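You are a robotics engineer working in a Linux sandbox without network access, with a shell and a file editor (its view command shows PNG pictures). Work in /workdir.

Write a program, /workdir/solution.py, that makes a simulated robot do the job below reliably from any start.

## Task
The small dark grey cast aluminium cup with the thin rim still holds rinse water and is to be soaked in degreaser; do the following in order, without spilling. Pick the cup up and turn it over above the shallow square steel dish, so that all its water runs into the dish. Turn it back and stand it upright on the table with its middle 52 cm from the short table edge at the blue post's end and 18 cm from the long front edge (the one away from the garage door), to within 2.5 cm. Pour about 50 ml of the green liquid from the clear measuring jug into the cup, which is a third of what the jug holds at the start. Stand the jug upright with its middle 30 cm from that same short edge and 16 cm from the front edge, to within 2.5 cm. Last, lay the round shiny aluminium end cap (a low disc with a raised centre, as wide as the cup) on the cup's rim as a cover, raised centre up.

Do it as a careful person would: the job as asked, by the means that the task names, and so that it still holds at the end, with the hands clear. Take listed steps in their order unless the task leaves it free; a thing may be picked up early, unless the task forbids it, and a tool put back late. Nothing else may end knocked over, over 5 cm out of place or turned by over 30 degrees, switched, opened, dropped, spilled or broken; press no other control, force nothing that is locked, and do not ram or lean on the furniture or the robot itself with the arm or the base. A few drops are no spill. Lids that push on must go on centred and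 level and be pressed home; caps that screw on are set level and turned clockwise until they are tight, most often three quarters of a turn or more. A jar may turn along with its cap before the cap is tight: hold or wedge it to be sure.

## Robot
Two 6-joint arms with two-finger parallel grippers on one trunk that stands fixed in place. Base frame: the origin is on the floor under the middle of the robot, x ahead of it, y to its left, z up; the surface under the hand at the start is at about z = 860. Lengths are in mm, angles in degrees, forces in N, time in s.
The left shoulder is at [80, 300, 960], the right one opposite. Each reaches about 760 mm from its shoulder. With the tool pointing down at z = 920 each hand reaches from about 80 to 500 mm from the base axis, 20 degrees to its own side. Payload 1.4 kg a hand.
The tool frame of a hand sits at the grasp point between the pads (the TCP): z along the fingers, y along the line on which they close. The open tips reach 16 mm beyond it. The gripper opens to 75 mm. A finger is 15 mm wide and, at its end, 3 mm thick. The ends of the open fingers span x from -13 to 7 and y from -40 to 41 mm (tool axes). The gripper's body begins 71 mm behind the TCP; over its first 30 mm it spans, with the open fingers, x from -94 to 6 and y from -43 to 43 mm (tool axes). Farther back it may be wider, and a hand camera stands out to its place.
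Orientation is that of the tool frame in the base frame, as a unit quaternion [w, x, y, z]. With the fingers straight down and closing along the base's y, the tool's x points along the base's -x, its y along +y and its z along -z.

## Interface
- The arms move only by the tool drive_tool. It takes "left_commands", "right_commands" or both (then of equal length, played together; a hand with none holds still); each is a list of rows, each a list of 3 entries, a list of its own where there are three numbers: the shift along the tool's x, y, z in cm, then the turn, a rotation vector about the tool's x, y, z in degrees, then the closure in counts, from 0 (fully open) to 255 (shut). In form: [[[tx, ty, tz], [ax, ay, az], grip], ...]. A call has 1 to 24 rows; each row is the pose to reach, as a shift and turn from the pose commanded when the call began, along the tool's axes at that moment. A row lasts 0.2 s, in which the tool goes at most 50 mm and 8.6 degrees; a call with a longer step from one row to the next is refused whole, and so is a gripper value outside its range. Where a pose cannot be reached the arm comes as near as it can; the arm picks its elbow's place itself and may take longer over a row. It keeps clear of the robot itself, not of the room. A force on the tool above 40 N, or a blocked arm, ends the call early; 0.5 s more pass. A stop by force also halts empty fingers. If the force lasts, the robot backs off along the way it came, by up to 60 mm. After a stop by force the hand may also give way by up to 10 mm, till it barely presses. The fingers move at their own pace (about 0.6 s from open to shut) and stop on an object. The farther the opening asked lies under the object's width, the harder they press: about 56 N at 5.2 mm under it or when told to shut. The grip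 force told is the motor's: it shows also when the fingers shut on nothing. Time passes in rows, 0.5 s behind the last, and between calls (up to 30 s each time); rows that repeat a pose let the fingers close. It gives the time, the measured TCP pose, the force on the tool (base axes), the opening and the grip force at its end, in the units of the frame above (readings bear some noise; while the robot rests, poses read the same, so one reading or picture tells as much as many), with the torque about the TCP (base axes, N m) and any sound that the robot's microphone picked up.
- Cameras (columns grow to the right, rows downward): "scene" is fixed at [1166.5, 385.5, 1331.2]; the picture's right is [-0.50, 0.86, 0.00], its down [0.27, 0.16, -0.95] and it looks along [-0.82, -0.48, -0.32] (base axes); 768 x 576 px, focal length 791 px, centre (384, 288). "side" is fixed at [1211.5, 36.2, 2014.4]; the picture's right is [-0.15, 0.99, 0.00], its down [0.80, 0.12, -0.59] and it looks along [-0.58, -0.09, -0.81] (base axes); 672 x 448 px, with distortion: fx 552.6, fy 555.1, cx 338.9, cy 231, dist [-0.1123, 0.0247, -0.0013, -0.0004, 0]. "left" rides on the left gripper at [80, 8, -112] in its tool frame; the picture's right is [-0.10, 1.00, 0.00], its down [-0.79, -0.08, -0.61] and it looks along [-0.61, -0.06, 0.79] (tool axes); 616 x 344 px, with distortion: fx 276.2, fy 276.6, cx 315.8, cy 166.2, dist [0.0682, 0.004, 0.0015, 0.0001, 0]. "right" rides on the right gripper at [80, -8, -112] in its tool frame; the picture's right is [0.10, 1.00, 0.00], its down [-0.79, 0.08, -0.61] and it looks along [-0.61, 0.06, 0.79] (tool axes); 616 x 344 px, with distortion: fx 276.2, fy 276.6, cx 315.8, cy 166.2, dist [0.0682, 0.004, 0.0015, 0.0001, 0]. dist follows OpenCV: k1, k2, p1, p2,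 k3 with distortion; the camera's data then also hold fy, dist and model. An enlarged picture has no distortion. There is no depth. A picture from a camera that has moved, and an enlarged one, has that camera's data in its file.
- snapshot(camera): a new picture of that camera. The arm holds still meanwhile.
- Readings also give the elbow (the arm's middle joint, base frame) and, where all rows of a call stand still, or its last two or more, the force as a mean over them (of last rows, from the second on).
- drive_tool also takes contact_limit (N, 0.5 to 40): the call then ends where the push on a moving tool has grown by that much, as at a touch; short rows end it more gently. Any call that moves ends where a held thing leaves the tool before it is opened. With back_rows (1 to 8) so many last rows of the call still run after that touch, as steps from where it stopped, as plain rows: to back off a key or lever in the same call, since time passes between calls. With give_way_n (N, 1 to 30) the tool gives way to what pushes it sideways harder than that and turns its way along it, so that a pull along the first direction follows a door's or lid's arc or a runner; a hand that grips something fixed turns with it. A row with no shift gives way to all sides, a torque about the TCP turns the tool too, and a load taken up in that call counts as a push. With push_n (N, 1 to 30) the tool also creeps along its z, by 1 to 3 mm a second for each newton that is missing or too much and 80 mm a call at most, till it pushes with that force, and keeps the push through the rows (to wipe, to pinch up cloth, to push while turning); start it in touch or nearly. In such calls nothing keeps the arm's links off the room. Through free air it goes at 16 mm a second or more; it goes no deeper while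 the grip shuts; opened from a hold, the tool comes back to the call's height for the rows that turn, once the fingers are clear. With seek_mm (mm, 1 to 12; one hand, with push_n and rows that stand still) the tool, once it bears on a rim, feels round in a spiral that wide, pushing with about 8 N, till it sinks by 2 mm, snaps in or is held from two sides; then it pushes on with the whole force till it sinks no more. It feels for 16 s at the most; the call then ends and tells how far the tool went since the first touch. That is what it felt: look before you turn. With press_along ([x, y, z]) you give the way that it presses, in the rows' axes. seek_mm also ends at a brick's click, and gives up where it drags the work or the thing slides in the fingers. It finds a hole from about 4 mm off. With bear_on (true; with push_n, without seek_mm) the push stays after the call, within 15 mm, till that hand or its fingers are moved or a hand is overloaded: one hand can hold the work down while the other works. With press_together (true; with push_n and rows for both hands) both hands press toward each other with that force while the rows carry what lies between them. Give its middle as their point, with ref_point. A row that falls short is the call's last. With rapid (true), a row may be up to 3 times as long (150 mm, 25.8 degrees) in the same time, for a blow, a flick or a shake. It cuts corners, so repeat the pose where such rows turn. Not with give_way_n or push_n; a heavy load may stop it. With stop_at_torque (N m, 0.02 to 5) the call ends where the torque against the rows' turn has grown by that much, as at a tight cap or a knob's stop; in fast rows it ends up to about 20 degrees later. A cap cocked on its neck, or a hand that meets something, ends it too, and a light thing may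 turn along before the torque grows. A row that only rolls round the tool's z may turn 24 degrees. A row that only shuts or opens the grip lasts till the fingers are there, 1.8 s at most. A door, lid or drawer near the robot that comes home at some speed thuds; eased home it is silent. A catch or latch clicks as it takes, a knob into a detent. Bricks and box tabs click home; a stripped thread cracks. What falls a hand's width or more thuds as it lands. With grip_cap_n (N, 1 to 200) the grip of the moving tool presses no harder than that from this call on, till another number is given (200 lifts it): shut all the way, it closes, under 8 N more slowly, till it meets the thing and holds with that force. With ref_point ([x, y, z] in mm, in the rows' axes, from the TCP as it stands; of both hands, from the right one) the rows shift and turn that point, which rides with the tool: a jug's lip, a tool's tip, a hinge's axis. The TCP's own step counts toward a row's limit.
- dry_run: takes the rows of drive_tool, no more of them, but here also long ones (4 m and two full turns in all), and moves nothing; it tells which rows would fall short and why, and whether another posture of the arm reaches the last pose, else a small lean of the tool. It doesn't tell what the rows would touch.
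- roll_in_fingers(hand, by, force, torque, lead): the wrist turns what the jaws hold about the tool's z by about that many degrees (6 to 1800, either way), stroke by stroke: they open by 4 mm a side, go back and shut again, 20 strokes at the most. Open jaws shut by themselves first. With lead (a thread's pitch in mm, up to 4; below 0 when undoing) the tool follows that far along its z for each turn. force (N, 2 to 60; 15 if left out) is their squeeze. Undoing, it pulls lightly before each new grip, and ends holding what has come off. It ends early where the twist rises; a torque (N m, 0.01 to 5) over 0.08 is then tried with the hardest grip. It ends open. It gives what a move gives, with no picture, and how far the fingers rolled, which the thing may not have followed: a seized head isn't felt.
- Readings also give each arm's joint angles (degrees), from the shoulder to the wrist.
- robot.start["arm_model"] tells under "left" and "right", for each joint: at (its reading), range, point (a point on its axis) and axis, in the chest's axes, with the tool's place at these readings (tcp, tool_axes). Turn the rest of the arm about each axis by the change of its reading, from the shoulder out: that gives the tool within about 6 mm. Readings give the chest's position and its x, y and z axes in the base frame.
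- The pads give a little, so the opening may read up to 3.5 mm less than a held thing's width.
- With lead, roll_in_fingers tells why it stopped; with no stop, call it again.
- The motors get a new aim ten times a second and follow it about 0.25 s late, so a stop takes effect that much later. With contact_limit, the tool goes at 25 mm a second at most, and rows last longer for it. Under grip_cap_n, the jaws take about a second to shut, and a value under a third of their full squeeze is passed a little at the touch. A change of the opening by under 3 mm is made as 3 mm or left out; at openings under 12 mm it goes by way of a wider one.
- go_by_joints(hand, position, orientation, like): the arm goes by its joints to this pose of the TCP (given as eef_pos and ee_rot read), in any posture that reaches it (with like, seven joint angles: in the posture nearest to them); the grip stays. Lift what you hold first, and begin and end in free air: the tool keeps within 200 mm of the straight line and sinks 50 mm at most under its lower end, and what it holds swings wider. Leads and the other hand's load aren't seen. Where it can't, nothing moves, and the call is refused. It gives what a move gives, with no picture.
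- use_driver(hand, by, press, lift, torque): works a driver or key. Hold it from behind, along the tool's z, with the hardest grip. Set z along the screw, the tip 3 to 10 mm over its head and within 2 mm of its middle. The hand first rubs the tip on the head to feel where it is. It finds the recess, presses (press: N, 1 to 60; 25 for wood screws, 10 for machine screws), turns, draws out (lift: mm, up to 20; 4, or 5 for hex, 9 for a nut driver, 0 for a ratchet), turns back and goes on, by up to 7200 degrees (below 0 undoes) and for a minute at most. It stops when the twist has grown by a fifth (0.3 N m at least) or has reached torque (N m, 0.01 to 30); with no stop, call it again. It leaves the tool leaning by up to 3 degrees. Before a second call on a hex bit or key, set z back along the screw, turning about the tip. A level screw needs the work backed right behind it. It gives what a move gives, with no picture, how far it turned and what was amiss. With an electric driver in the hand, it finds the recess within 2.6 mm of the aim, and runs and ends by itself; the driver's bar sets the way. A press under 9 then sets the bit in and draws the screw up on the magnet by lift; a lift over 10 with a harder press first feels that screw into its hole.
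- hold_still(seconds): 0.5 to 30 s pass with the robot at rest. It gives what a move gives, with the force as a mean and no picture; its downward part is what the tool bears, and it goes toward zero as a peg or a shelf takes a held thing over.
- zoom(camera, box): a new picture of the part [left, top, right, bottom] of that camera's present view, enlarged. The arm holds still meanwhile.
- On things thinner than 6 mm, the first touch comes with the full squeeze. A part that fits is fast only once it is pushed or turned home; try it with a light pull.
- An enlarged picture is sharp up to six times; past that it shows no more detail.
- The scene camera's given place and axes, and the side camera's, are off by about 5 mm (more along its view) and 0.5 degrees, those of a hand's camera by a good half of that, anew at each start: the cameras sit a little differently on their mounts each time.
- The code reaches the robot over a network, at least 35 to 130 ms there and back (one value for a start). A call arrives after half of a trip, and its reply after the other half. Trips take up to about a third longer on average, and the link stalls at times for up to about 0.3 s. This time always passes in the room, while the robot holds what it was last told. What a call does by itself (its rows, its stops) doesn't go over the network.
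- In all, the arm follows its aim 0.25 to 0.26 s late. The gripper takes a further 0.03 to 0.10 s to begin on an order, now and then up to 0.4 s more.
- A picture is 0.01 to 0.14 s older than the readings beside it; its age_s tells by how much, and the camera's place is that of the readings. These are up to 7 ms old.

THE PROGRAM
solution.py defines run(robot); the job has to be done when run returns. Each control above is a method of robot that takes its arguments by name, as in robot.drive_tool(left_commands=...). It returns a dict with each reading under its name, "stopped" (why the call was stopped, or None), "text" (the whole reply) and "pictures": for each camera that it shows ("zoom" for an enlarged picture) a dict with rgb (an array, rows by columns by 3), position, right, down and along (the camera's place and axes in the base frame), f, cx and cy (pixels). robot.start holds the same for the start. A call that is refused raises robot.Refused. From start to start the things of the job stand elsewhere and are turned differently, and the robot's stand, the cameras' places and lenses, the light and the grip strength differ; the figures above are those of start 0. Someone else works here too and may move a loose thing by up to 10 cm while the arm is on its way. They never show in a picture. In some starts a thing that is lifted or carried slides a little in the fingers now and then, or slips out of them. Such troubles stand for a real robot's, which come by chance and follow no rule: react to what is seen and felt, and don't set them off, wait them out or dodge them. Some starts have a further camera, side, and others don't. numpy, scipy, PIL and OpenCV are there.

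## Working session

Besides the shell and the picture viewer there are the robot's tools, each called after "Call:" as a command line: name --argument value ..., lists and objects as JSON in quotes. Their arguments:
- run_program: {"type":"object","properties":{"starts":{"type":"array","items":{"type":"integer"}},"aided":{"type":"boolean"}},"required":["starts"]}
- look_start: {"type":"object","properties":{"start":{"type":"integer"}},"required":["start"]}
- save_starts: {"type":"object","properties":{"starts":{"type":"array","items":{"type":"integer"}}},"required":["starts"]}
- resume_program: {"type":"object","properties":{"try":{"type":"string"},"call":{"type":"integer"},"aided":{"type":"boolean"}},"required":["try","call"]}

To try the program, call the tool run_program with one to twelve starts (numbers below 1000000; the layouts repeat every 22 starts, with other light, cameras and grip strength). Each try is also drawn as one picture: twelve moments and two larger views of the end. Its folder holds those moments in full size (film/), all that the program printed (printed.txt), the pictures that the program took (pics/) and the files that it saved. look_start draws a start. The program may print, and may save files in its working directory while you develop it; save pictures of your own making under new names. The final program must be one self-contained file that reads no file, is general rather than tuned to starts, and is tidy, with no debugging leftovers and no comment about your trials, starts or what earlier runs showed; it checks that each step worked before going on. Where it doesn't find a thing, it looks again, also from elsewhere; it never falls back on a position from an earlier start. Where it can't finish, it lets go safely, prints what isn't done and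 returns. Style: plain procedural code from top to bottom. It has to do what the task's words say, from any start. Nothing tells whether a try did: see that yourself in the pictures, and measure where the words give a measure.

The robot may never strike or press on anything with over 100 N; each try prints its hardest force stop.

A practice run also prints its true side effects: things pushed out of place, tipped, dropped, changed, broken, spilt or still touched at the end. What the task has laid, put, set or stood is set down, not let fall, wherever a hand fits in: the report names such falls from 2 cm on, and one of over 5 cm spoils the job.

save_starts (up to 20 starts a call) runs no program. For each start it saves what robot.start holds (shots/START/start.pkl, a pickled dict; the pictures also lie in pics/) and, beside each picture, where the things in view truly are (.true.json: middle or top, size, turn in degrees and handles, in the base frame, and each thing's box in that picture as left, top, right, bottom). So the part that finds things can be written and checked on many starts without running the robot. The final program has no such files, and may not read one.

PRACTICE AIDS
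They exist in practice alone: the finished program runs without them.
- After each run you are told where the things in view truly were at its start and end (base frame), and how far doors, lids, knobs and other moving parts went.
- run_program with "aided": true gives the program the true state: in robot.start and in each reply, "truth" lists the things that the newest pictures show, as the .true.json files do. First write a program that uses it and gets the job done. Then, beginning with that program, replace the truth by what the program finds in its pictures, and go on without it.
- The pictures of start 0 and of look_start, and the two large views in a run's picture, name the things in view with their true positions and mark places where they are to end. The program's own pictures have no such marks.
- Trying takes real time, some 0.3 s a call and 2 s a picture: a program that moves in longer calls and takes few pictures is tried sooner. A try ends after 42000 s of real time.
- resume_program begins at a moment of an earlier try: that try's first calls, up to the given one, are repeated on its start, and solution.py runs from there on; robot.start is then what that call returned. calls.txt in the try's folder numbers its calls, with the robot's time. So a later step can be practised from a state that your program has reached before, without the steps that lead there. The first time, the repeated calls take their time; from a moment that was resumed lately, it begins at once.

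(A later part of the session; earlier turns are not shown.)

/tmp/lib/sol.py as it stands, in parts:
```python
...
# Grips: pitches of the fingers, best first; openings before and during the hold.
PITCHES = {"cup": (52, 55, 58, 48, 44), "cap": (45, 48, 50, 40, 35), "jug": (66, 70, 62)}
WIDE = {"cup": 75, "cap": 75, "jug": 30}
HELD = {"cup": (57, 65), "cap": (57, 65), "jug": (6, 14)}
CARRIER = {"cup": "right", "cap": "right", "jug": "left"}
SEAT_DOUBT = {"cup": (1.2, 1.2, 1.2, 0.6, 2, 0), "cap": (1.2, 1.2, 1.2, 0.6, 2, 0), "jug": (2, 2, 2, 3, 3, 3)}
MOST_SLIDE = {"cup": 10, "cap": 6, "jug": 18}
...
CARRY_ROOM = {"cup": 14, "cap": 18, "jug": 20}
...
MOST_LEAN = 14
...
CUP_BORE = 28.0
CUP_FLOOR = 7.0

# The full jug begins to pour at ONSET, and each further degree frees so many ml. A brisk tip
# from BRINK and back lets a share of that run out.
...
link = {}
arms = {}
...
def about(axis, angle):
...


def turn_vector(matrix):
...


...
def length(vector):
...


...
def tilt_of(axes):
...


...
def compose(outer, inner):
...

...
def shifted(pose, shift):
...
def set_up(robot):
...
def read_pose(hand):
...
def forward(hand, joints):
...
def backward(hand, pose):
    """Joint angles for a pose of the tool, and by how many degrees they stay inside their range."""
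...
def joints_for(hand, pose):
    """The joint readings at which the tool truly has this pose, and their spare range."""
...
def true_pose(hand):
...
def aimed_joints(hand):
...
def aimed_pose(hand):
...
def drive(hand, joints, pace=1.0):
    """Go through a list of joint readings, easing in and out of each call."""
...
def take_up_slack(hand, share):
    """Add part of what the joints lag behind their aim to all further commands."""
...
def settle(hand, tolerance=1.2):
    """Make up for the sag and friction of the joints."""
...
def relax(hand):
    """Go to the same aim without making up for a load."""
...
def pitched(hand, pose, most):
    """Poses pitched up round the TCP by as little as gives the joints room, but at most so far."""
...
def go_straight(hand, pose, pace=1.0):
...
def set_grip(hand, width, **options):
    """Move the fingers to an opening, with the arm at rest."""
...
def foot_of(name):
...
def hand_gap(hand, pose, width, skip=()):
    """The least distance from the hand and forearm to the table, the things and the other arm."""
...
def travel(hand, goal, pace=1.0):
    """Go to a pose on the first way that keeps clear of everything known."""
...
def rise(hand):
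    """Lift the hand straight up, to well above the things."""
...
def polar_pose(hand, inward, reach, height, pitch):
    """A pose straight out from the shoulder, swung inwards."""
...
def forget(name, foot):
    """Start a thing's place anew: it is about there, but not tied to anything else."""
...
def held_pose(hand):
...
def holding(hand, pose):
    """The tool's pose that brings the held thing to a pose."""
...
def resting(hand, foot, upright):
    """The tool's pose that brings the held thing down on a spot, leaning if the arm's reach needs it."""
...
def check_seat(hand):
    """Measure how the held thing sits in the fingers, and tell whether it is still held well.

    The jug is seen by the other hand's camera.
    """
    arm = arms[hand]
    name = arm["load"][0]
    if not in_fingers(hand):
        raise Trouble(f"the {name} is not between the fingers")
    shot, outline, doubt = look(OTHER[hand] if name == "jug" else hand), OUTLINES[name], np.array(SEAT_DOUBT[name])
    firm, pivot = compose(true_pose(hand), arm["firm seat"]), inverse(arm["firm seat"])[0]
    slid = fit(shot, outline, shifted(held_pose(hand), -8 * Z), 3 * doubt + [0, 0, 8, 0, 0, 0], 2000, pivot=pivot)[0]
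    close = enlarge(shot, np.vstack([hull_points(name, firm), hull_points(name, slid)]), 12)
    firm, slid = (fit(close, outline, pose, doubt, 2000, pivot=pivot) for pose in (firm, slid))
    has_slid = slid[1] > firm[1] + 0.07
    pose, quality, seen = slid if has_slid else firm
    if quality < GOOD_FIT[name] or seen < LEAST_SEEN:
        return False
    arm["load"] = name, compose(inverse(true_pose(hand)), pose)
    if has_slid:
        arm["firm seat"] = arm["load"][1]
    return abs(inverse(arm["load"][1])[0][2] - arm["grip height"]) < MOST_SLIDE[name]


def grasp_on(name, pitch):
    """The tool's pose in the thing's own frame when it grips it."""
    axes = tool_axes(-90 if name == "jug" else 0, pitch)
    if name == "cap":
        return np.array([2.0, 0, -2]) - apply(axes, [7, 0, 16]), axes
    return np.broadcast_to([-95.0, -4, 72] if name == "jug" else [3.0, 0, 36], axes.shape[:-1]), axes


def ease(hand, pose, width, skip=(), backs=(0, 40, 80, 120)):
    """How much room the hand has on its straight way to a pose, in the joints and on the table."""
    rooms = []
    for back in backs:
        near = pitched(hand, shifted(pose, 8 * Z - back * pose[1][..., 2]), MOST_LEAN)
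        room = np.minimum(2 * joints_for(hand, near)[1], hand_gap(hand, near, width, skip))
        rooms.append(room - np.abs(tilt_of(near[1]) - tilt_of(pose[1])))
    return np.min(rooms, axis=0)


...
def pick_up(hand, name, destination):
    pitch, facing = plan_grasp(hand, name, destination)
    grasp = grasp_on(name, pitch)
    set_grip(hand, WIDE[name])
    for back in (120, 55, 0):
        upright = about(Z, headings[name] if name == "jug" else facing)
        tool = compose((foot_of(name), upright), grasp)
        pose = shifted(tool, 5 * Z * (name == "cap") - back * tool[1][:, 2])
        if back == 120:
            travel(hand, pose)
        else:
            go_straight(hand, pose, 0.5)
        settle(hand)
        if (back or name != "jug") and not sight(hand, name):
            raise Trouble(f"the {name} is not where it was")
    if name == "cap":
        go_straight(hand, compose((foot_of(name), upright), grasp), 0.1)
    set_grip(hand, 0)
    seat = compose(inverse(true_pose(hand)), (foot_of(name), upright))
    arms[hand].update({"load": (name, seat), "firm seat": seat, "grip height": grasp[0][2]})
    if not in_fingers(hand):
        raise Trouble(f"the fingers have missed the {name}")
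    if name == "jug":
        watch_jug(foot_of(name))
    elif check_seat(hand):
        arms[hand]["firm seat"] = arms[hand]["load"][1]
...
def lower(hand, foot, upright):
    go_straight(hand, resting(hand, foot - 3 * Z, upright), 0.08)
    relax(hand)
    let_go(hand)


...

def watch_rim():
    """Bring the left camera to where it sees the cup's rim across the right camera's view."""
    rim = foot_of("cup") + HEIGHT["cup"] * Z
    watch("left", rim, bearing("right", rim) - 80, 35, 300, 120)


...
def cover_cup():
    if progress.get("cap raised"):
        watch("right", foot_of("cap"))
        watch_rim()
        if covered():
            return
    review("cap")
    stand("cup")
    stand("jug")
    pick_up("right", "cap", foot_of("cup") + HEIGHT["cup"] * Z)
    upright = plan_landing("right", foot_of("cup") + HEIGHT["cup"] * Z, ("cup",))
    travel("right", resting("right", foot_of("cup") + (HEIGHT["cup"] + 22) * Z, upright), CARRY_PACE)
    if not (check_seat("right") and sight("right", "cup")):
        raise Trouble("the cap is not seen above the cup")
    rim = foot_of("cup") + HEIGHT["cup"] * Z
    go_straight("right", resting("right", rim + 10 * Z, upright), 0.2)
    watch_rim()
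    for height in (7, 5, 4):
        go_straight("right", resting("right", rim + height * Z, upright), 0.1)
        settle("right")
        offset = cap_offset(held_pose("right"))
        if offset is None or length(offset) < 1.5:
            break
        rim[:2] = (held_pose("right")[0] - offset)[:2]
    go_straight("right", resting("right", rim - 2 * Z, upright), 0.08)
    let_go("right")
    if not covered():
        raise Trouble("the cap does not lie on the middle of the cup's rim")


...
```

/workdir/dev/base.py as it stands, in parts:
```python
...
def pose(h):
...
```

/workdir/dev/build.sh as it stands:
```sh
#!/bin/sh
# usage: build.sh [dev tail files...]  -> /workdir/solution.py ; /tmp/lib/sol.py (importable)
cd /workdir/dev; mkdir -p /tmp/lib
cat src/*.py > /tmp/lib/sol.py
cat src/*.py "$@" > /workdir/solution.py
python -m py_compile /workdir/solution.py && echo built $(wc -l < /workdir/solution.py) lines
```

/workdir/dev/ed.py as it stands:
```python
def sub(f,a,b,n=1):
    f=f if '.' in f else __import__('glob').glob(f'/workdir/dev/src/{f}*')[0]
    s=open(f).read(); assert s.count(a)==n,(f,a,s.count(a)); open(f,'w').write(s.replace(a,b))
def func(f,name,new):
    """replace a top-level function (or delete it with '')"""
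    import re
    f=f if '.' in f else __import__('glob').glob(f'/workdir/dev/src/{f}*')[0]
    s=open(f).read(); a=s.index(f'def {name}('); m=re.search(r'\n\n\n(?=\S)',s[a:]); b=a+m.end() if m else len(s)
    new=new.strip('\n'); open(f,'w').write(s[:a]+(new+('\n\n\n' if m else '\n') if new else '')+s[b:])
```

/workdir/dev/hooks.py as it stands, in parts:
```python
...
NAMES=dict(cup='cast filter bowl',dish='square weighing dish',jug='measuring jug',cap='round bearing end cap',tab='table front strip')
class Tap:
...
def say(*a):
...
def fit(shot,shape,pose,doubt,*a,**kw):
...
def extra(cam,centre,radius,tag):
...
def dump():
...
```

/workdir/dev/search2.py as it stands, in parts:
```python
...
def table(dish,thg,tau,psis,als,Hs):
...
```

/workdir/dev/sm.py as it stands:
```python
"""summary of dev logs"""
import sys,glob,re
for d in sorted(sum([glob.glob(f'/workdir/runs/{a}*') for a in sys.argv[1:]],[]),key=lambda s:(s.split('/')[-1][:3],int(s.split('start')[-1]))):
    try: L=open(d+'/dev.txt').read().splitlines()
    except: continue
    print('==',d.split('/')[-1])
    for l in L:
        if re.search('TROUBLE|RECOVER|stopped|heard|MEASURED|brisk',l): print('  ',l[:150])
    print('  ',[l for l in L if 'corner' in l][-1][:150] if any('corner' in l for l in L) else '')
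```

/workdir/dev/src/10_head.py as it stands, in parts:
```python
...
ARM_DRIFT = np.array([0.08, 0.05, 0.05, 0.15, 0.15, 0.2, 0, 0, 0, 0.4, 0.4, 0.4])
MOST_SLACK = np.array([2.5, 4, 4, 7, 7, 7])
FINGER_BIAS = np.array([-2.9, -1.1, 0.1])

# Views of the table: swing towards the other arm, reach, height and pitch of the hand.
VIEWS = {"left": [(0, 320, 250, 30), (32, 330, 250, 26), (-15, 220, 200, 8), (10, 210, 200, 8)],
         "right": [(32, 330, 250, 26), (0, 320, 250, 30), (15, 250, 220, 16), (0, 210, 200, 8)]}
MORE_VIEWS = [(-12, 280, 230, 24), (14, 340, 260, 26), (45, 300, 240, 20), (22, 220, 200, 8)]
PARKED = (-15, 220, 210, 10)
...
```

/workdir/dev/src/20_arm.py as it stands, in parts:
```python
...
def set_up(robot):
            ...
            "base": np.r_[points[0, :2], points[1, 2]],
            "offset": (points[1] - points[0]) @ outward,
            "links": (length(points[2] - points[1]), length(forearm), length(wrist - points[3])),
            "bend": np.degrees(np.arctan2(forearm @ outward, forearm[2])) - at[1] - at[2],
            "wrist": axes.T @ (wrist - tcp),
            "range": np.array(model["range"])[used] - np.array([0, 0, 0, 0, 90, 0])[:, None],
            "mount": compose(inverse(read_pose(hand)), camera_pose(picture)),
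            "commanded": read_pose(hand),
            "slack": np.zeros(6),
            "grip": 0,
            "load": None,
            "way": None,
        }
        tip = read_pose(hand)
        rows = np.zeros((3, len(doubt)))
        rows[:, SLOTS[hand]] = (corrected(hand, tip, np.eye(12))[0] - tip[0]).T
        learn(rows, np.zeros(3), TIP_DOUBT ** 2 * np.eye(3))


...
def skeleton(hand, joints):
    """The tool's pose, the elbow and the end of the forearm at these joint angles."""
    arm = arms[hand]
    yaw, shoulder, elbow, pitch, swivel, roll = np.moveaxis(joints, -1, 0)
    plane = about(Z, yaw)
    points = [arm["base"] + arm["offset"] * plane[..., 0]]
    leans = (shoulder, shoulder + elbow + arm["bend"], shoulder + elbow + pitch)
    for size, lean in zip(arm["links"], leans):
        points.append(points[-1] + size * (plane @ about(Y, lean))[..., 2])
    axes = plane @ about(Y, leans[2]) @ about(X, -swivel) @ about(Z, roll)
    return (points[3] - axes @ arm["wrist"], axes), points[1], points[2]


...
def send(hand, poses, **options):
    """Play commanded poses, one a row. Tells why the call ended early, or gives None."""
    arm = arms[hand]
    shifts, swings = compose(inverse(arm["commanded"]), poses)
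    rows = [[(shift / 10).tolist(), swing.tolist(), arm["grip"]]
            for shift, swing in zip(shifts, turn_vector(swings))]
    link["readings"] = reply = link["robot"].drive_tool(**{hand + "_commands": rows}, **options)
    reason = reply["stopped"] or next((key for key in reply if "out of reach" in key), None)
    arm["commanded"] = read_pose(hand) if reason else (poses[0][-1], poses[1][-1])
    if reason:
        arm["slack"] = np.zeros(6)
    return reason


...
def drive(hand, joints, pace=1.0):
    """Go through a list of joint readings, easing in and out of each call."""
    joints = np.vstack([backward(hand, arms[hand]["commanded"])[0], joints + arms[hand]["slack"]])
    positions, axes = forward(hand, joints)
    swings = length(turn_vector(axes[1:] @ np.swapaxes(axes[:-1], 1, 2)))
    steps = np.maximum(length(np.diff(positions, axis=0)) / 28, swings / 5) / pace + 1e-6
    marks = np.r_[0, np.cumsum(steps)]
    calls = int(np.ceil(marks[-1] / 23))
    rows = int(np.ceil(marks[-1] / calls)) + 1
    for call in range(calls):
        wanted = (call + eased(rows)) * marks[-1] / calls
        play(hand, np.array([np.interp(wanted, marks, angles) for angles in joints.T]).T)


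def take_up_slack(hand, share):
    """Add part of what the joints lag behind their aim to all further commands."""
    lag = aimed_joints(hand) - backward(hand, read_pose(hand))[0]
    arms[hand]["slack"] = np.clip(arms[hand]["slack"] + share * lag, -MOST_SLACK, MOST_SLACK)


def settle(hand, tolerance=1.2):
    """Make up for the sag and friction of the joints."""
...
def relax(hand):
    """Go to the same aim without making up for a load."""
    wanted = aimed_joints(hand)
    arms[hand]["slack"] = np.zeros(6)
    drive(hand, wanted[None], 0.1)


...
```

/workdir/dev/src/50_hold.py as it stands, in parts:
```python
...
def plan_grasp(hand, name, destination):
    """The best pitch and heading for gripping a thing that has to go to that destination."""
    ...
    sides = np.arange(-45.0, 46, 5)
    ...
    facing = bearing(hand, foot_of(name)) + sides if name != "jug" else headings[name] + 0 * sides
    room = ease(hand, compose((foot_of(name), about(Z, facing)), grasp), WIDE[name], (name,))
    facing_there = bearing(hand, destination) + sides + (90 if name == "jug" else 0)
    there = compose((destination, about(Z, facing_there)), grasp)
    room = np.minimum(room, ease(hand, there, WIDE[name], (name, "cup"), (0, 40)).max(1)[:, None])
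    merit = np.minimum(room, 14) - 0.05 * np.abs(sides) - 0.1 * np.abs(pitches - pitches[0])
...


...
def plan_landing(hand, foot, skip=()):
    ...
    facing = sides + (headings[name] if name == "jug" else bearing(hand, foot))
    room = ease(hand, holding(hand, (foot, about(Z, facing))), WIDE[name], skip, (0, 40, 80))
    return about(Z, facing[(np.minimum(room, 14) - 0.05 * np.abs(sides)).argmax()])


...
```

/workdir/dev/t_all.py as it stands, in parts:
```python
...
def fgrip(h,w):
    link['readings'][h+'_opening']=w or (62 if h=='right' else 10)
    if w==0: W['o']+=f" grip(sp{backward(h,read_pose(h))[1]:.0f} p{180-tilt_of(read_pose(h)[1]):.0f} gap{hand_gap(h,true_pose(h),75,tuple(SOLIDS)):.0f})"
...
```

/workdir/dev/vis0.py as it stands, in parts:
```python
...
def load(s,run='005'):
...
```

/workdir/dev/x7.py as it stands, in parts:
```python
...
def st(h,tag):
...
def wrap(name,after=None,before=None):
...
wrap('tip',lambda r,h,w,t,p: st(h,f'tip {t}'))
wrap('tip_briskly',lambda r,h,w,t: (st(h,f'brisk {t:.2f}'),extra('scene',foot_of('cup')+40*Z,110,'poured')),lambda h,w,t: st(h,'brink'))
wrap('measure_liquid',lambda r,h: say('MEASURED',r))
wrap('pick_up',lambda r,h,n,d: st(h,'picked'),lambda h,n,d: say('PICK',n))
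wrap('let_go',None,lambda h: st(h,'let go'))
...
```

```bash
cd /workdir/dev; cat > /tmp/e.py <<'EOF'
import sys; sys.path.insert(0,'/workdir/dev')
from ed import *
sub('10','''MOST_SLACK = np.array([2.5, 4, 4, 7, 7, 7])
FINGER_BIAS = np.array([-2.9, -1.1, 0.1])
''','''FINGER_BIAS = np.array([-2.9, -1.1, 0.1])

# Commands lead the joints by a slack for sag and friction. The part for friction is the push.
MOST_SLACK = np.array([2.5, 4, 4, 7, 7, 7])
MOST_PUSH = np.array([0.15, 0.35, 0.22, 0.25, 0.18, 0.22])
''')
sub('20','''            "slack": np.zeros(6),
''','''            "slack": np.zeros(6),
            "push": np.zeros(6),
''')
sub('20','''        arm["slack"] = np.zeros(6)
''','''        arm.update(slack=np.zeros(6), push=np.zeros(6))
''')
sub('20','''    arms[hand]["slack"] = np.zeros(6)
''','''    arms[hand].update(slack=np.zeros(6), push=np.zeros(6))
''')
sub('20','''    joints = np.vstack([backward(hand, arms[hand]["commanded"])[0], joints + arms[hand]["slack"]])
''','''    arm = arms[hand]
    commands = [backward(hand, arm["commanded"])[0]]
    for wanted, step in zip(joints, np.diff(np.vstack([aimed_joints(hand), joints]), axis=0)):
        push = np.clip(arm["push"] + 2 * step, -MOST_PUSH, MOST_PUSH)
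        arm.update(slack=arm["slack"] + push - arm["push"], push=push)
        commands.append(wanted + arm["slack"])
    joints = np.array(commands)
''')
func('20','take_up_slack','''def take_up_slack(hand, share):
    """Add part of what the joints lag behind their aim to all further commands."""
    arm = arms[hand]
    more = share * (aimed_joints(hand) - backward(hand, read_pose(hand))[0])
    arm.update(slack=np.clip(arm["slack"] + more, -MOST_SLACK, MOST_SLACK),
               push=np.clip(arm["push"] + more, -MOST_PUSH, MOST_PUSH))
''')
EOF
python /tmp/e.py; grep -n "take_up_slack\|aimed_joints\|\"slack\"\|aimed_pose" src/*.py
```

```text
src/20_arm.py:29:            "slack": np.zeros(6),
src/20_arm.py:113:def aimed_joints(hand):
src/20_arm.py:114:    return backward(hand, arms[hand]["commanded"])[0] - arms[hand]["slack"]
src/20_arm.py:117:def aimed_pose(hand):
src/20_arm.py:118:    return corrected(hand, forward(hand, aimed_joints(hand)), errors_of(hand))
src/20_arm.py:149:    for wanted, step in zip(joints, np.diff(np.vstack([aimed_joints(hand), joints]), axis=0)):
src/20_arm.py:151:        arm.update(slack=arm["slack"] + push - arm["push"], push=push)
src/20_arm.py:152:        commands.append(wanted + arm["slack"])
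src/20_arm.py:165:def take_up_slack(hand, share):
src/20_arm.py:168:    more = share * (aimed_joints(hand) - backward(hand, read_pose(hand))[0])
src/20_arm.py:169:    arm.update(slack=np.clip(arm["slack"] + more, -MOST_SLACK, MOST_SLACK),
src/20_arm.py:175:    wanted = aimed_joints(hand)
src/20_arm.py:181:        take_up_slack(hand, 0.8)
src/20_arm.py:187:    wanted = aimed_joints(hand)
src/20_arm.py:209:    follow(hand, pitched(hand, between(aimed_pose(hand), pose), MOST_LEAN), pace)
src/20_arm.py:330:    start, goal, best = aimed_pose(hand), pitched(hand, goal, MOST_LEAN), (-14, None)
src/20_arm.py:357:    start = aimed_pose(hand)
src/50_hold.py:115:    go_straight(hand, shifted(aimed_pose(hand), (CARRY_ROOM[name] + 2) * Z), 0.2)
src/50_hold.py:156:    tool = aimed_pose(hand)
src/60_pour.py:68:    now = tilt_of(compose(aimed_pose(hand), arms[hand]["load"][1])[1])
src/60_pour.py:74:        take_up_slack(hand, 0.6)
src/60_pour.py:75:        start, (positions, axes) = aimed_pose(hand), tipping(hand, way, np.linspace(first, last, 7))
src/60_pour.py:82:    take_up_slack(hand, 0.6)
src/60_pour.py:83:    play(hand, joints_for(hand, tipping(hand, way, tilts))[0] + arms[hand]["slack"])
src/70_job.py:173:    elif not arm["load"] and aimed_pose(hand)[0][2] < TABLE + 100:
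```

```bash
cd /workdir/dev; cat > /tmp/e.py <<'EOF'
import sys; sys.path.insert(0,'/workdir/dev')
from ed import *
sub('10','"cap": (45, 48, 50, 40, 35)','"cap": (45, 48, 51, 54, 56, 40, 35)')
sub('10','"cap": (57, 65)','"cap": (41, 47)')
sub('10','"cap": (1.2, 1.2, 1.2, 0.6, 2, 0), "jug": (2, 2, 2, 3, 3, 3)}','"cap": (1.2, 1.2, 1.2, 0.4, 1, 0),\n              "jug": (2, 2, 2, 3, 3, 3)}\nLIKELY_SLIDE = {"cup": 8, "cap": 0, "jug": 8}')
sub('10','''CUP_FLOOR = 7.0
''','''CUP_FLOOR = 7.0
CAP_FLANGE = 8.0
''')
sub('50','''    slid = fit(shot, outline, shifted(held_pose(hand), -8 * Z), 3 * doubt + [0, 0, 8, 0, 0, 0], 2000, pivot=pivot)[0]
''','''    slide = LIKELY_SLIDE[name] * np.eye(6)[2]
    slid = fit(shot, outline, shifted(held_pose(hand), -slide[:3]), 3 * doubt + slide, 2000, pivot=pivot)[0]
''')
sub('50','np.array([2.0, 0, -2]) - apply','np.array([1, 0, CAP_FLANGE]) - apply')
sub('50','''        room = np.minimum(2 * joints_for(hand, near)[1], hand_gap(hand, near, width, skip))
        rooms.append(room - np.abs(tilt_of(near[1]) - tilt_of(pose[1])))
''','''        room = np.minimum(0.5 * joints_for(hand, near)[1], hand_gap(hand, near, width, skip))
        rooms.append(room - 0.35 * np.abs(tilt_of(near[1]) - tilt_of(pose[1])))
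''')
sub('50','5 * Z * (name == "cap")','10 * Z * (name == "cap")')
sub('50','''        go_straight(hand, compose((foot_of(name), upright), grasp), 0.1)
''','''        set_grip(hand, 54)
        go_straight(hand, compose((foot_of(name) - 6 * Z, upright), grasp), 0.1)
''')
sub('50','''    set_grip(hand, WIDE[name])
    forget(''','''    if name == "cap":
        go_straight(hand, shifted(aimed_pose(hand), 22 * Z), 0.2)
    set_grip(hand, WIDE[name])
    forget(''')
sub('50','''    go_straight(hand, shifted(aimed_pose(hand), (CARRY_ROOM[name] + 2) * Z), 0.2)''','''    go_straight(hand, shifted(true_pose(hand), (CARRY_ROOM[name] + 2) * Z), 0.2)''')
sub('50','foot - 3 * Z, upright','foot - 4 * Z, upright')
sub('70','''    go_straight("right", resting("right", rim + 10 * Z, upright), 0.2)
    watch_rim()
    for height in (7, 5, 4):
        go_straight("right", resting("right", rim + height * Z, upright), 0.1)
''','''    watch_rim()
    for _ in range(3):
        go_straight("right", resting("right", rim + 7 * Z, upright), 0.1)
''')
sub('70','rim - 2 * Z','rim - 5 * Z')
EOF
python /tmp/e.py; cat > v/fr3.py <<'EOF'
def run(robot):
    global MOST_PUSH
    set_up(Tap(robot)); h='right'; D=[]; M=MOST_PUSH.copy()
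    rise(h)
    for reach in (650,615,520):
        for ff in (0,1):
            MOST_PUSH=M*ff; relax(h); base=polar_pose(h,10,reach,200,52); travel(h,base); rnd=np.random.default_rng(3)
            for k in range(7):
                go_straight(h,shifted(base,rnd.uniform(-1,1,3)*[6,15,22]),0.25); w=aimed_joints(h); g=forward(h,w)[0]; o=[read_pose(h)[0]-g]
                for i in range(3): take_up_slack(h,0.7); drive(h,w[None],0.3); o.append(read_pose(h)[0]-g)
                D.append((reach,ff,backward(h,read_pose(h))[1],np.array(o)))
    pickle.dump(D,open('fr.pkl','wb'))
EOF
./build.sh hooks.py v/fr3.py
```

```text
built 1737 lines
```

Call:
run_program --starts '[14,2,5]' --aided true

```text
start 14: the program ran to its end; ended at 203 s after 181 calls; force stops 0; side effects: none; picture: runs/028_start14/film.png
truly, at the start (base frame, mm): cast filter bowl middle [527.0, 61.0, 888.0], turned 14.0 degrees; square weighing dish middle [505.0, -149.0, 866.0], turned -121.0 degrees; table front strip top [575.0, -220.0, 860.0], turned -90.0 degrees; measuring jug middle [561.0, 255.0, 932.0], turned -90.0 degrees; round bearing end cap middle [690.0, -50.0, 868.0], turned -90.0 degrees; set-screw shaft collar middle [750.0, -430.0, 867.0], turned -90.0 degrees; steel spur gear middle [775.0, -355.0, 874.0], turned -90.0 degrees; tin with rust-guard oil middle [765.0, -545.0, 882.0], turned -90.0 degrees
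truly, at the end (base frame, mm): cast filter bowl middle [527.0, 61.0, 888.0], turned 14.0 degrees; square weighing dish middle [505.0, -149.0, 866.0], turned -121.0 degrees; table front strip top [575.0, -220.0, 860.0], turned -90.0 degrees; measuring jug middle [561.0, 255.0, 932.0], turned -90.0 degrees; round bearing end cap middle [690.0, -50.0, 868.0], turned -90.0 degrees; steel spur gear middle [775.0, -355.0, 874.0], turned -90.0 degrees; set-screw shaft collar middle [750.0, -430.0, 867.0], turned -90.0 degrees; scrubbing brush middle [865.0, -365.0, 877.0], turned -8.0 degrees; push-type grease gun middle [872.0, -455.0, 879.0], turned 2.0 degrees; tin with rust-guard oil middle [765.0, -545.0, 882.0], turned -90.0 degrees
truly, parts that move: grease gun nozzle slides from 0 (shut) to 14 (open) mm: -0 at the start, -0 to -0 on the way, -0 at the end

start 2: the program ran to its end; ended at 203 s after 181 calls; force stops 0; side effects: none; picture: runs/028_start2/film.png
truly, at the start (base frame, mm): cast filter bowl middle [459.0, 46.0, 888.0], turned -15.0 degrees; square weighing dish middle [452.0, -201.0, 866.0], turned 3.0 degrees; table front strip top [525.0, -270.0, 860.0], turned -90.0 degrees; measuring jug middle [628.0, 225.0, 932.0], turned -90.0 degrees; round bearing end cap middle [611.0, -160.0, 868.0], turned -121.0 degrees; dark v-belt sheave middle [804.0, 302.0, 872.0], turned -90.0 degrees; split coupling cover middle [810.0, 426.0, 892.0], turned -90.0 degrees; steel spur gear middle [725.0, -405.0, 874.0], turned -90.0 degrees; set-screw shaft collar middle [700.0, -480.0, 867.0], turned -90.0 degrees; bearing inner ring middle [821.0, 163.0, 892.0], turned to 0.0 degrees (shut 0.0, open 360.0); black pillow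 block bearing middle [823.0, 163.0, 893.0], turned -90.0 degrees
truly, at the end (base frame, mm): cast filter bowl middle [459.0, 46.0, 888.0], turned -15.0 degrees; square weighing dish middle [452.0, -201.0, 866.0], turned 3.0 degrees; table front strip top [525.0, -270.0, 860.0], turned -90.0 degrees; measuring jug middle [628.0, 225.0, 932.0], turned -90.0 degrees; round bearing end cap middle [611.0, -160.0, 868.0], turned -121.0 degrees; steel spur gear middle [725.0, -405.0, 874.0], turned -90.0 degrees; set-screw shaft collar middle [700.0, -480.0, 867.0], turned -90.0 degrees; scrubbing brush middle [815.0, -415.0, 877.0], turned -8.0 degrees; dark v-belt sheave middle [804.0, 302.0, 872.0], turned -90.0 degrees; push-type grease gun middle [822.0, -505.0, 879.0], turned 2.0 degrees; stainless tank lid middle [950.0, -132.0, 891.0], turned -90.0 degrees; split coupling cover middle [810.0, 426.0, 892.0], turned -90.0 degrees; tin with rust-guard oil middle [715.0, -595.0, 882.0], turned -90.0 degrees; bearing inner ring middle [821.0, 163.0, 892.0], turned to 0.0 degrees (shut 0.0, open 360.0); black pillow block bearing middle [823.0, 163.0, 893.0], turned -90.0 degrees
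truly, parts that move: bearing inner ring turns from 0 (shut) to 360 (open) degrees: 0 at the start, 0 to 0 on the way, 0 at the end

start 5: the program ran to its end; ended at 202 s after 181 calls; force stops 0; side effects: none; picture: runs/028_start5/film.png
truly, at the start (base frame, mm): cast filter bowl middle [489.0, -40.0, 888.0], turned 76.0 degrees; square weighing dish middle [477.0, -182.0, 866.0], turned -62.0 degrees; table front strip top [525.0, -270.0, 860.0], turned -90.0 degrees; measuring jug middle [536.0, 221.0, 932.0], turned -90.0 degrees; round bearing end cap middle [621.0, -154.0, 868.0], turned -6.0 degrees; steel spur gear middle [725.0, -405.0, 874.0], turned -90.0 degrees; set-screw shaft collar middle [700.0, -480.0, 867.0], turned -90.0 degrees; tin with rust-guard oil middle [715.0, -595.0, 882.0], turned -90.0 degrees; scrubbing brush middle [815.0, -415.0, 877.0], turned -8.0 degrees
truly, at the end (base frame, mm): cast filter bowl middle [489.0, -40.0, 888.0], turned 76.0 degrees; square weighing dish middle [477.0, -182.0, 866.0], turned -62.0 degrees; table front strip top [525.0, -270.0, 860.0], turned -90.0 degrees; measuring jug middle [536.0, 221.0, 932.0], turned -90.0 degrees; round bearing end cap middle [621.0, -154.0, 868.0], turned -6.0 degrees; steel spur gear middle [725.0, -405.0, 874.0], turned -90.0 degrees; set-screw shaft collar middle [700.0, -480.0, 867.0], turned -90.0 degrees; scrubbing brush middle [815.0, -415.0, 877.0], turned -8.0 degrees; push-type grease gun middle [822.0, -505.0, 879.0], turned 2.0 degrees; stainless tank lid middle [950.0, -132.0, 891.0], turned -90.0 degrees; tin with rust-guard oil middle [715.0, -595.0, 882.0], turned -90.0 degrees
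truly, parts that move: bearing inner ring turns from 0 (shut) to 360 (open) degrees: 0 at the start, 0 to 0 on the way, 0 at the end
```

```bash
cd /workdir/runs; cat > /tmp/q.py <<'EOF'
import pickle,numpy as np,glob,sys
np.set_printoptions(precision=1,suppress=True,linewidth=200)
D=sum([pickle.load(open(f,'rb')) for f in glob.glob(f'/workdir/runs/{sys.argv[1]}_*/fr.pkl')],[])
for r in sorted({d[0] for d in D}):
    for ff in sorted({d[1] for d in D}):
        E=np.array([d[3] for d in D if d[:2]==(r,ff)]); print(r,ff,'spare',np.mean([d[2] for d in D if d[:2]==(r,ff)]).round(),'rms',*np.sqrt((E**2).mean(0)),'max0',np.abs(E[:,0]).max(0))
EOF
python /tmp/q.py 028
```

```text
520 0 spare 53.0 rms [1.8 1.2 7.9] [1.  0.6 3.6] [0.8 0.5 1.9] [0.7 0.3 1.7] max0 [ 3.6  2.4 12.4]
520 1 spare 53.0 rms [1.6 0.9 4.9] [0.8 0.6 1.8] [0.7 0.4 1.8] [0.9 0.5 1.3] max0 [3.7 1.9 7.9]
615 0 spare 10.0 rms [1.4 1.8 6.5] [0.9 0.7 4.9] [0.9 0.4 3.9] [0.6 0.5 3.8] max0 [ 2.9  4.6 14.3]
615 1 spare 10.0 rms [1.3 0.9 3.9] [0.7 0.5 4.2] [0.6 0.7 3.9] [0.5 0.5 2.3] max0 [2.4 2.2 7.9]
650 0 spare 10.0 rms [1.3 1.7 7.8] [0.7 0.7 5.8] [0.6 0.6 3.4] [0.6 0.7 5.5] max0 [ 2.5  4.8 14.4]
650 1 spare 10.0 rms [0.6 0.7 6.8] [0.4 0.5 4.9] [0.7 0.3 4.2] [0.6 0.6 4.1] max0 [ 1.1  1.5 13.6]
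```

```bash
cd /workdir/dev; cat > /tmp/e.py <<'EOF'
import sys; sys.path.insert(0,'/workdir/dev')
from ed import *
sub('10','[0.15, 0.35, 0.22, 0.25, 0.18, 0.22]','[0.17, 0.45, 0.32, 0.35, 0.2, 0.25]')
func('20','settle','''def settle(hand):
    """Make up for the sag and friction of the joints. A stretched arm holds its height less well."""
    wanted = aimed_joints(hand)
    goal = forward(hand, wanted)
    tolerance = [1.2, 1.2, np.interp(backward(hand, goal)[1], [6, 30], [4, 1.8])]
    for _ in range(4):
        position, axes = read_pose(hand)
        if length((position - goal[0]) / tolerance) < 1 and length(turn_vector(axes @ goal[1].T)) < 0.8:
            return
        take_up_slack(hand, 0.8)
        drive(hand, wanted[None], 0.3)
''')
sub('x7.py',"""(st(h,f'brisk {t:.2f}'),extra('scene',foot_of('cup')+40*Z,110,'poured'))""","""(st(h,f'brisk {max(t):.2f}'),extra('scene',foot_of('cup' if h=='left' else 'dish')+40*Z,130,'poured'))""")
sub('x7.py',"wrap('pick_up'","""wrap('cap_offset',lambda r,c: say('OFFSET',r,'true',np.array(TRUTH[NAMES['cap']]['centre'])-TRUTH[NAMES['cup']]['centre'] if TRUTH else ''))
wrap('travel',lambda r,h,*a: arms[h]['load'] and st(h,'carried'))
wrap('pick_up'""")
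sub('sm.py','brisk','brisk 7|brisk 8|OFFSET')
EOF
python /tmp/e.py; ./build.sh hooks.py x7.py; (python t_all.py 6 16 20 > /tmp/p1.txt 2>&1 &  python t_all.py 1 9 19 > /tmp/p2.txt 2>&1; wait); cat /tmp/p1.txt /tmp/p2.txt
```

```text
built 1760 lines
6 corner[440 570] grip(sp67 p58 gap5) cup(lean0 sp35) grip(sp62 p66 gap22) jug(lean0 sp68) grip(sp25 p54 gap-7) TROUBLE the fingers have missed the cap spare6 lean1 t37 H[37, 28, 0]
16 corner[490 520] grip(sp71 p58 gap6) cup(lean0 sp22) grip(sp71 p66 gap22) jug(lean0 sp62) grip(sp42 p56 gap-12) TROUBLE the fingers have missed the cap spare6 lean1 t42 H[37, 27, 0]
20 corner[390 470] grip(sp38 p55 gap14) cup(lean0 sp47) grip(sp50 p66 gap23) jug(lean0 sp61) grip(sp49 p45 gap-2) TROUBLE the fingers have missed the cap spare6 lean1 t40 H[35, 26, 0]
1 corner[390 570] grip(sp35 p58 gap5) cup(lean0 sp55) grip(sp58 p66 gap24) jug(lean0 sp55) grip(sp72 p48 gap-2) TROUBLE the fingers have missed the cap spare6 lean1 t36 H[38, 27, 0]
9 corner[390 470] grip(sp69 p52 gap20) cup(lean0 sp65) grip(sp61 p66 gap23) jug(lean0 sp61) grip(sp49 p45 gap-2) TROUBLE the fingers have missed the cap spare5 lean1 t38 H[36, 27, 0]
19 corner[440 520] grip(sp54 p52 gap19) cup(lean0 sp37) grip(sp61 p66 gap22) jug(lean0 sp69) grip(sp30 p51 gap-3) TROUBLE the fingers have missed the cap spare6 lean1 t43 H[37, 27, 0]
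```

```bash
cd /workdir/dev; cat > /tmp/e.py <<'EOF'
import sys; sys.path.insert(0,'/workdir/dev')
from ed import *
sub('10','(45, 48, 51, 54, 56, 40, 35)','(45, 48, 51, 54, 40, 35)')
func('50','ease','''def ease(hand, name, pose, skip, backs):
    """How much room the hand has on its straight way to a pose, in the joints and on the table.

    The cap needs a steady hand, and so more room in the joints.
    """
    rooms = []
    for back in backs:
        near = pitched(hand, shifted(pose, 8 * Z - back * pose[1][..., 2]), MOST_LEAN)
        spare = joints_for(hand, near)[1] * (0.5 if name == "cap" else 1.5)
        lean = np.abs(tilt_of(near[1]) - tilt_of(pose[1]))
        rooms.append(np.minimum(spare, hand_gap(hand, near, WIDE[name], skip)) - 0.4 * lean)
    return np.min(rooms, axis=0)
''')
sub('50','ease(hand, compose((foot_of(name), about(Z, facing)), grasp), WIDE[name], (name,))','ease(hand, name, compose((foot_of(name), about(Z, facing)), grasp), (name,), (0, 40, 80, 120))')
sub('50','ease(hand, there, WIDE[name], (name, "cup"), (0, 40))','ease(hand, name, there, (name, "cup"), (0, 40))')
sub('50','ease(hand, holding(hand, (foot, about(Z, facing))), WIDE[name], skip, (0, 40, 80))','ease(hand, name, holding(hand, (foot, about(Z, facing))), skip, (0, 40, 80))')
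sub('t_all.py',"w or (62 if h=='right' else 10)","w or ((44 if link['readings'][h+'_opening']==54 else 62) if h=='right' else 10)")
EOF
python /tmp/e.py; ./build.sh hooks.py x7.py; (python t_all.py 6 16 20 > /tmp/p1.txt 2>&1 &  python t_all.py 1 9 19 > /tmp/p2.txt 2>&1; wait); cat /tmp/p1.txt /tmp/p2.txt
```

```text
built 1764 lines
6 corner[440 570] grip(sp59 p52 gap20) cup(lean0 sp20) grip(sp62 p66 gap22) jug(lean0 sp68) grip(sp25 p54 gap-7) az-48 el28 d289 cap(lean0 sp29) az-48 el30 d294 spare5 lean3 t45 H[37, 28, 106]
16 corner[490 520] grip(sp74 p55 gap13) cup(lean0 sp13) grip(sp71 p66 gap22) jug(lean0 sp62) grip(sp40 p54 gap-7) az-53 el34 d288 cap(lean0 sp14) az-53 el36 d295 spare6 lean2 t47 H[28, 27, 98]
20 corner[390 470] grip(sp38 p55 gap14) cup(lean0 sp47) grip(sp50 p66 gap23) jug(lean0 sp61) grip(sp49 p45 gap-2) az-54 el30 d295 cap(lean0 sp54) az-54 el30 d295 spare6 lean1 t46 H[35, 26, 103]
1 corner[390 570] grip(sp20 p52 gap18) cup(lean0 sp45) grip(sp58 p66 gap24) jug(lean0 sp55) grip(sp72 p48 gap-2) az-45 el35 d294 cap(lean0 sp37) az-45 el35 d295 spare6 lean1 t44 H[36, 27, 76]
9 corner[390 470] grip(sp69 p52 gap20) cup(lean0 sp65) grip(sp61 p66 gap23) jug(lean0 sp61) grip(sp49 p45 gap-2) az-54 el30 d295 cap(lean0 sp54) az-54 el30 d295 spare5 lean1 t46 H[36, 27, 103]
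19 corner[440 520] grip(sp54 p52 gap19) cup(lean0 sp37) grip(sp61 p66 gap22) jug(lean0 sp69) grip(sp30 p51 gap-3) az-51 el28 d290 cap(lean0 sp36) az-51 el30 d295 spare6 lean1 t46 H[37, 27, 106]
```

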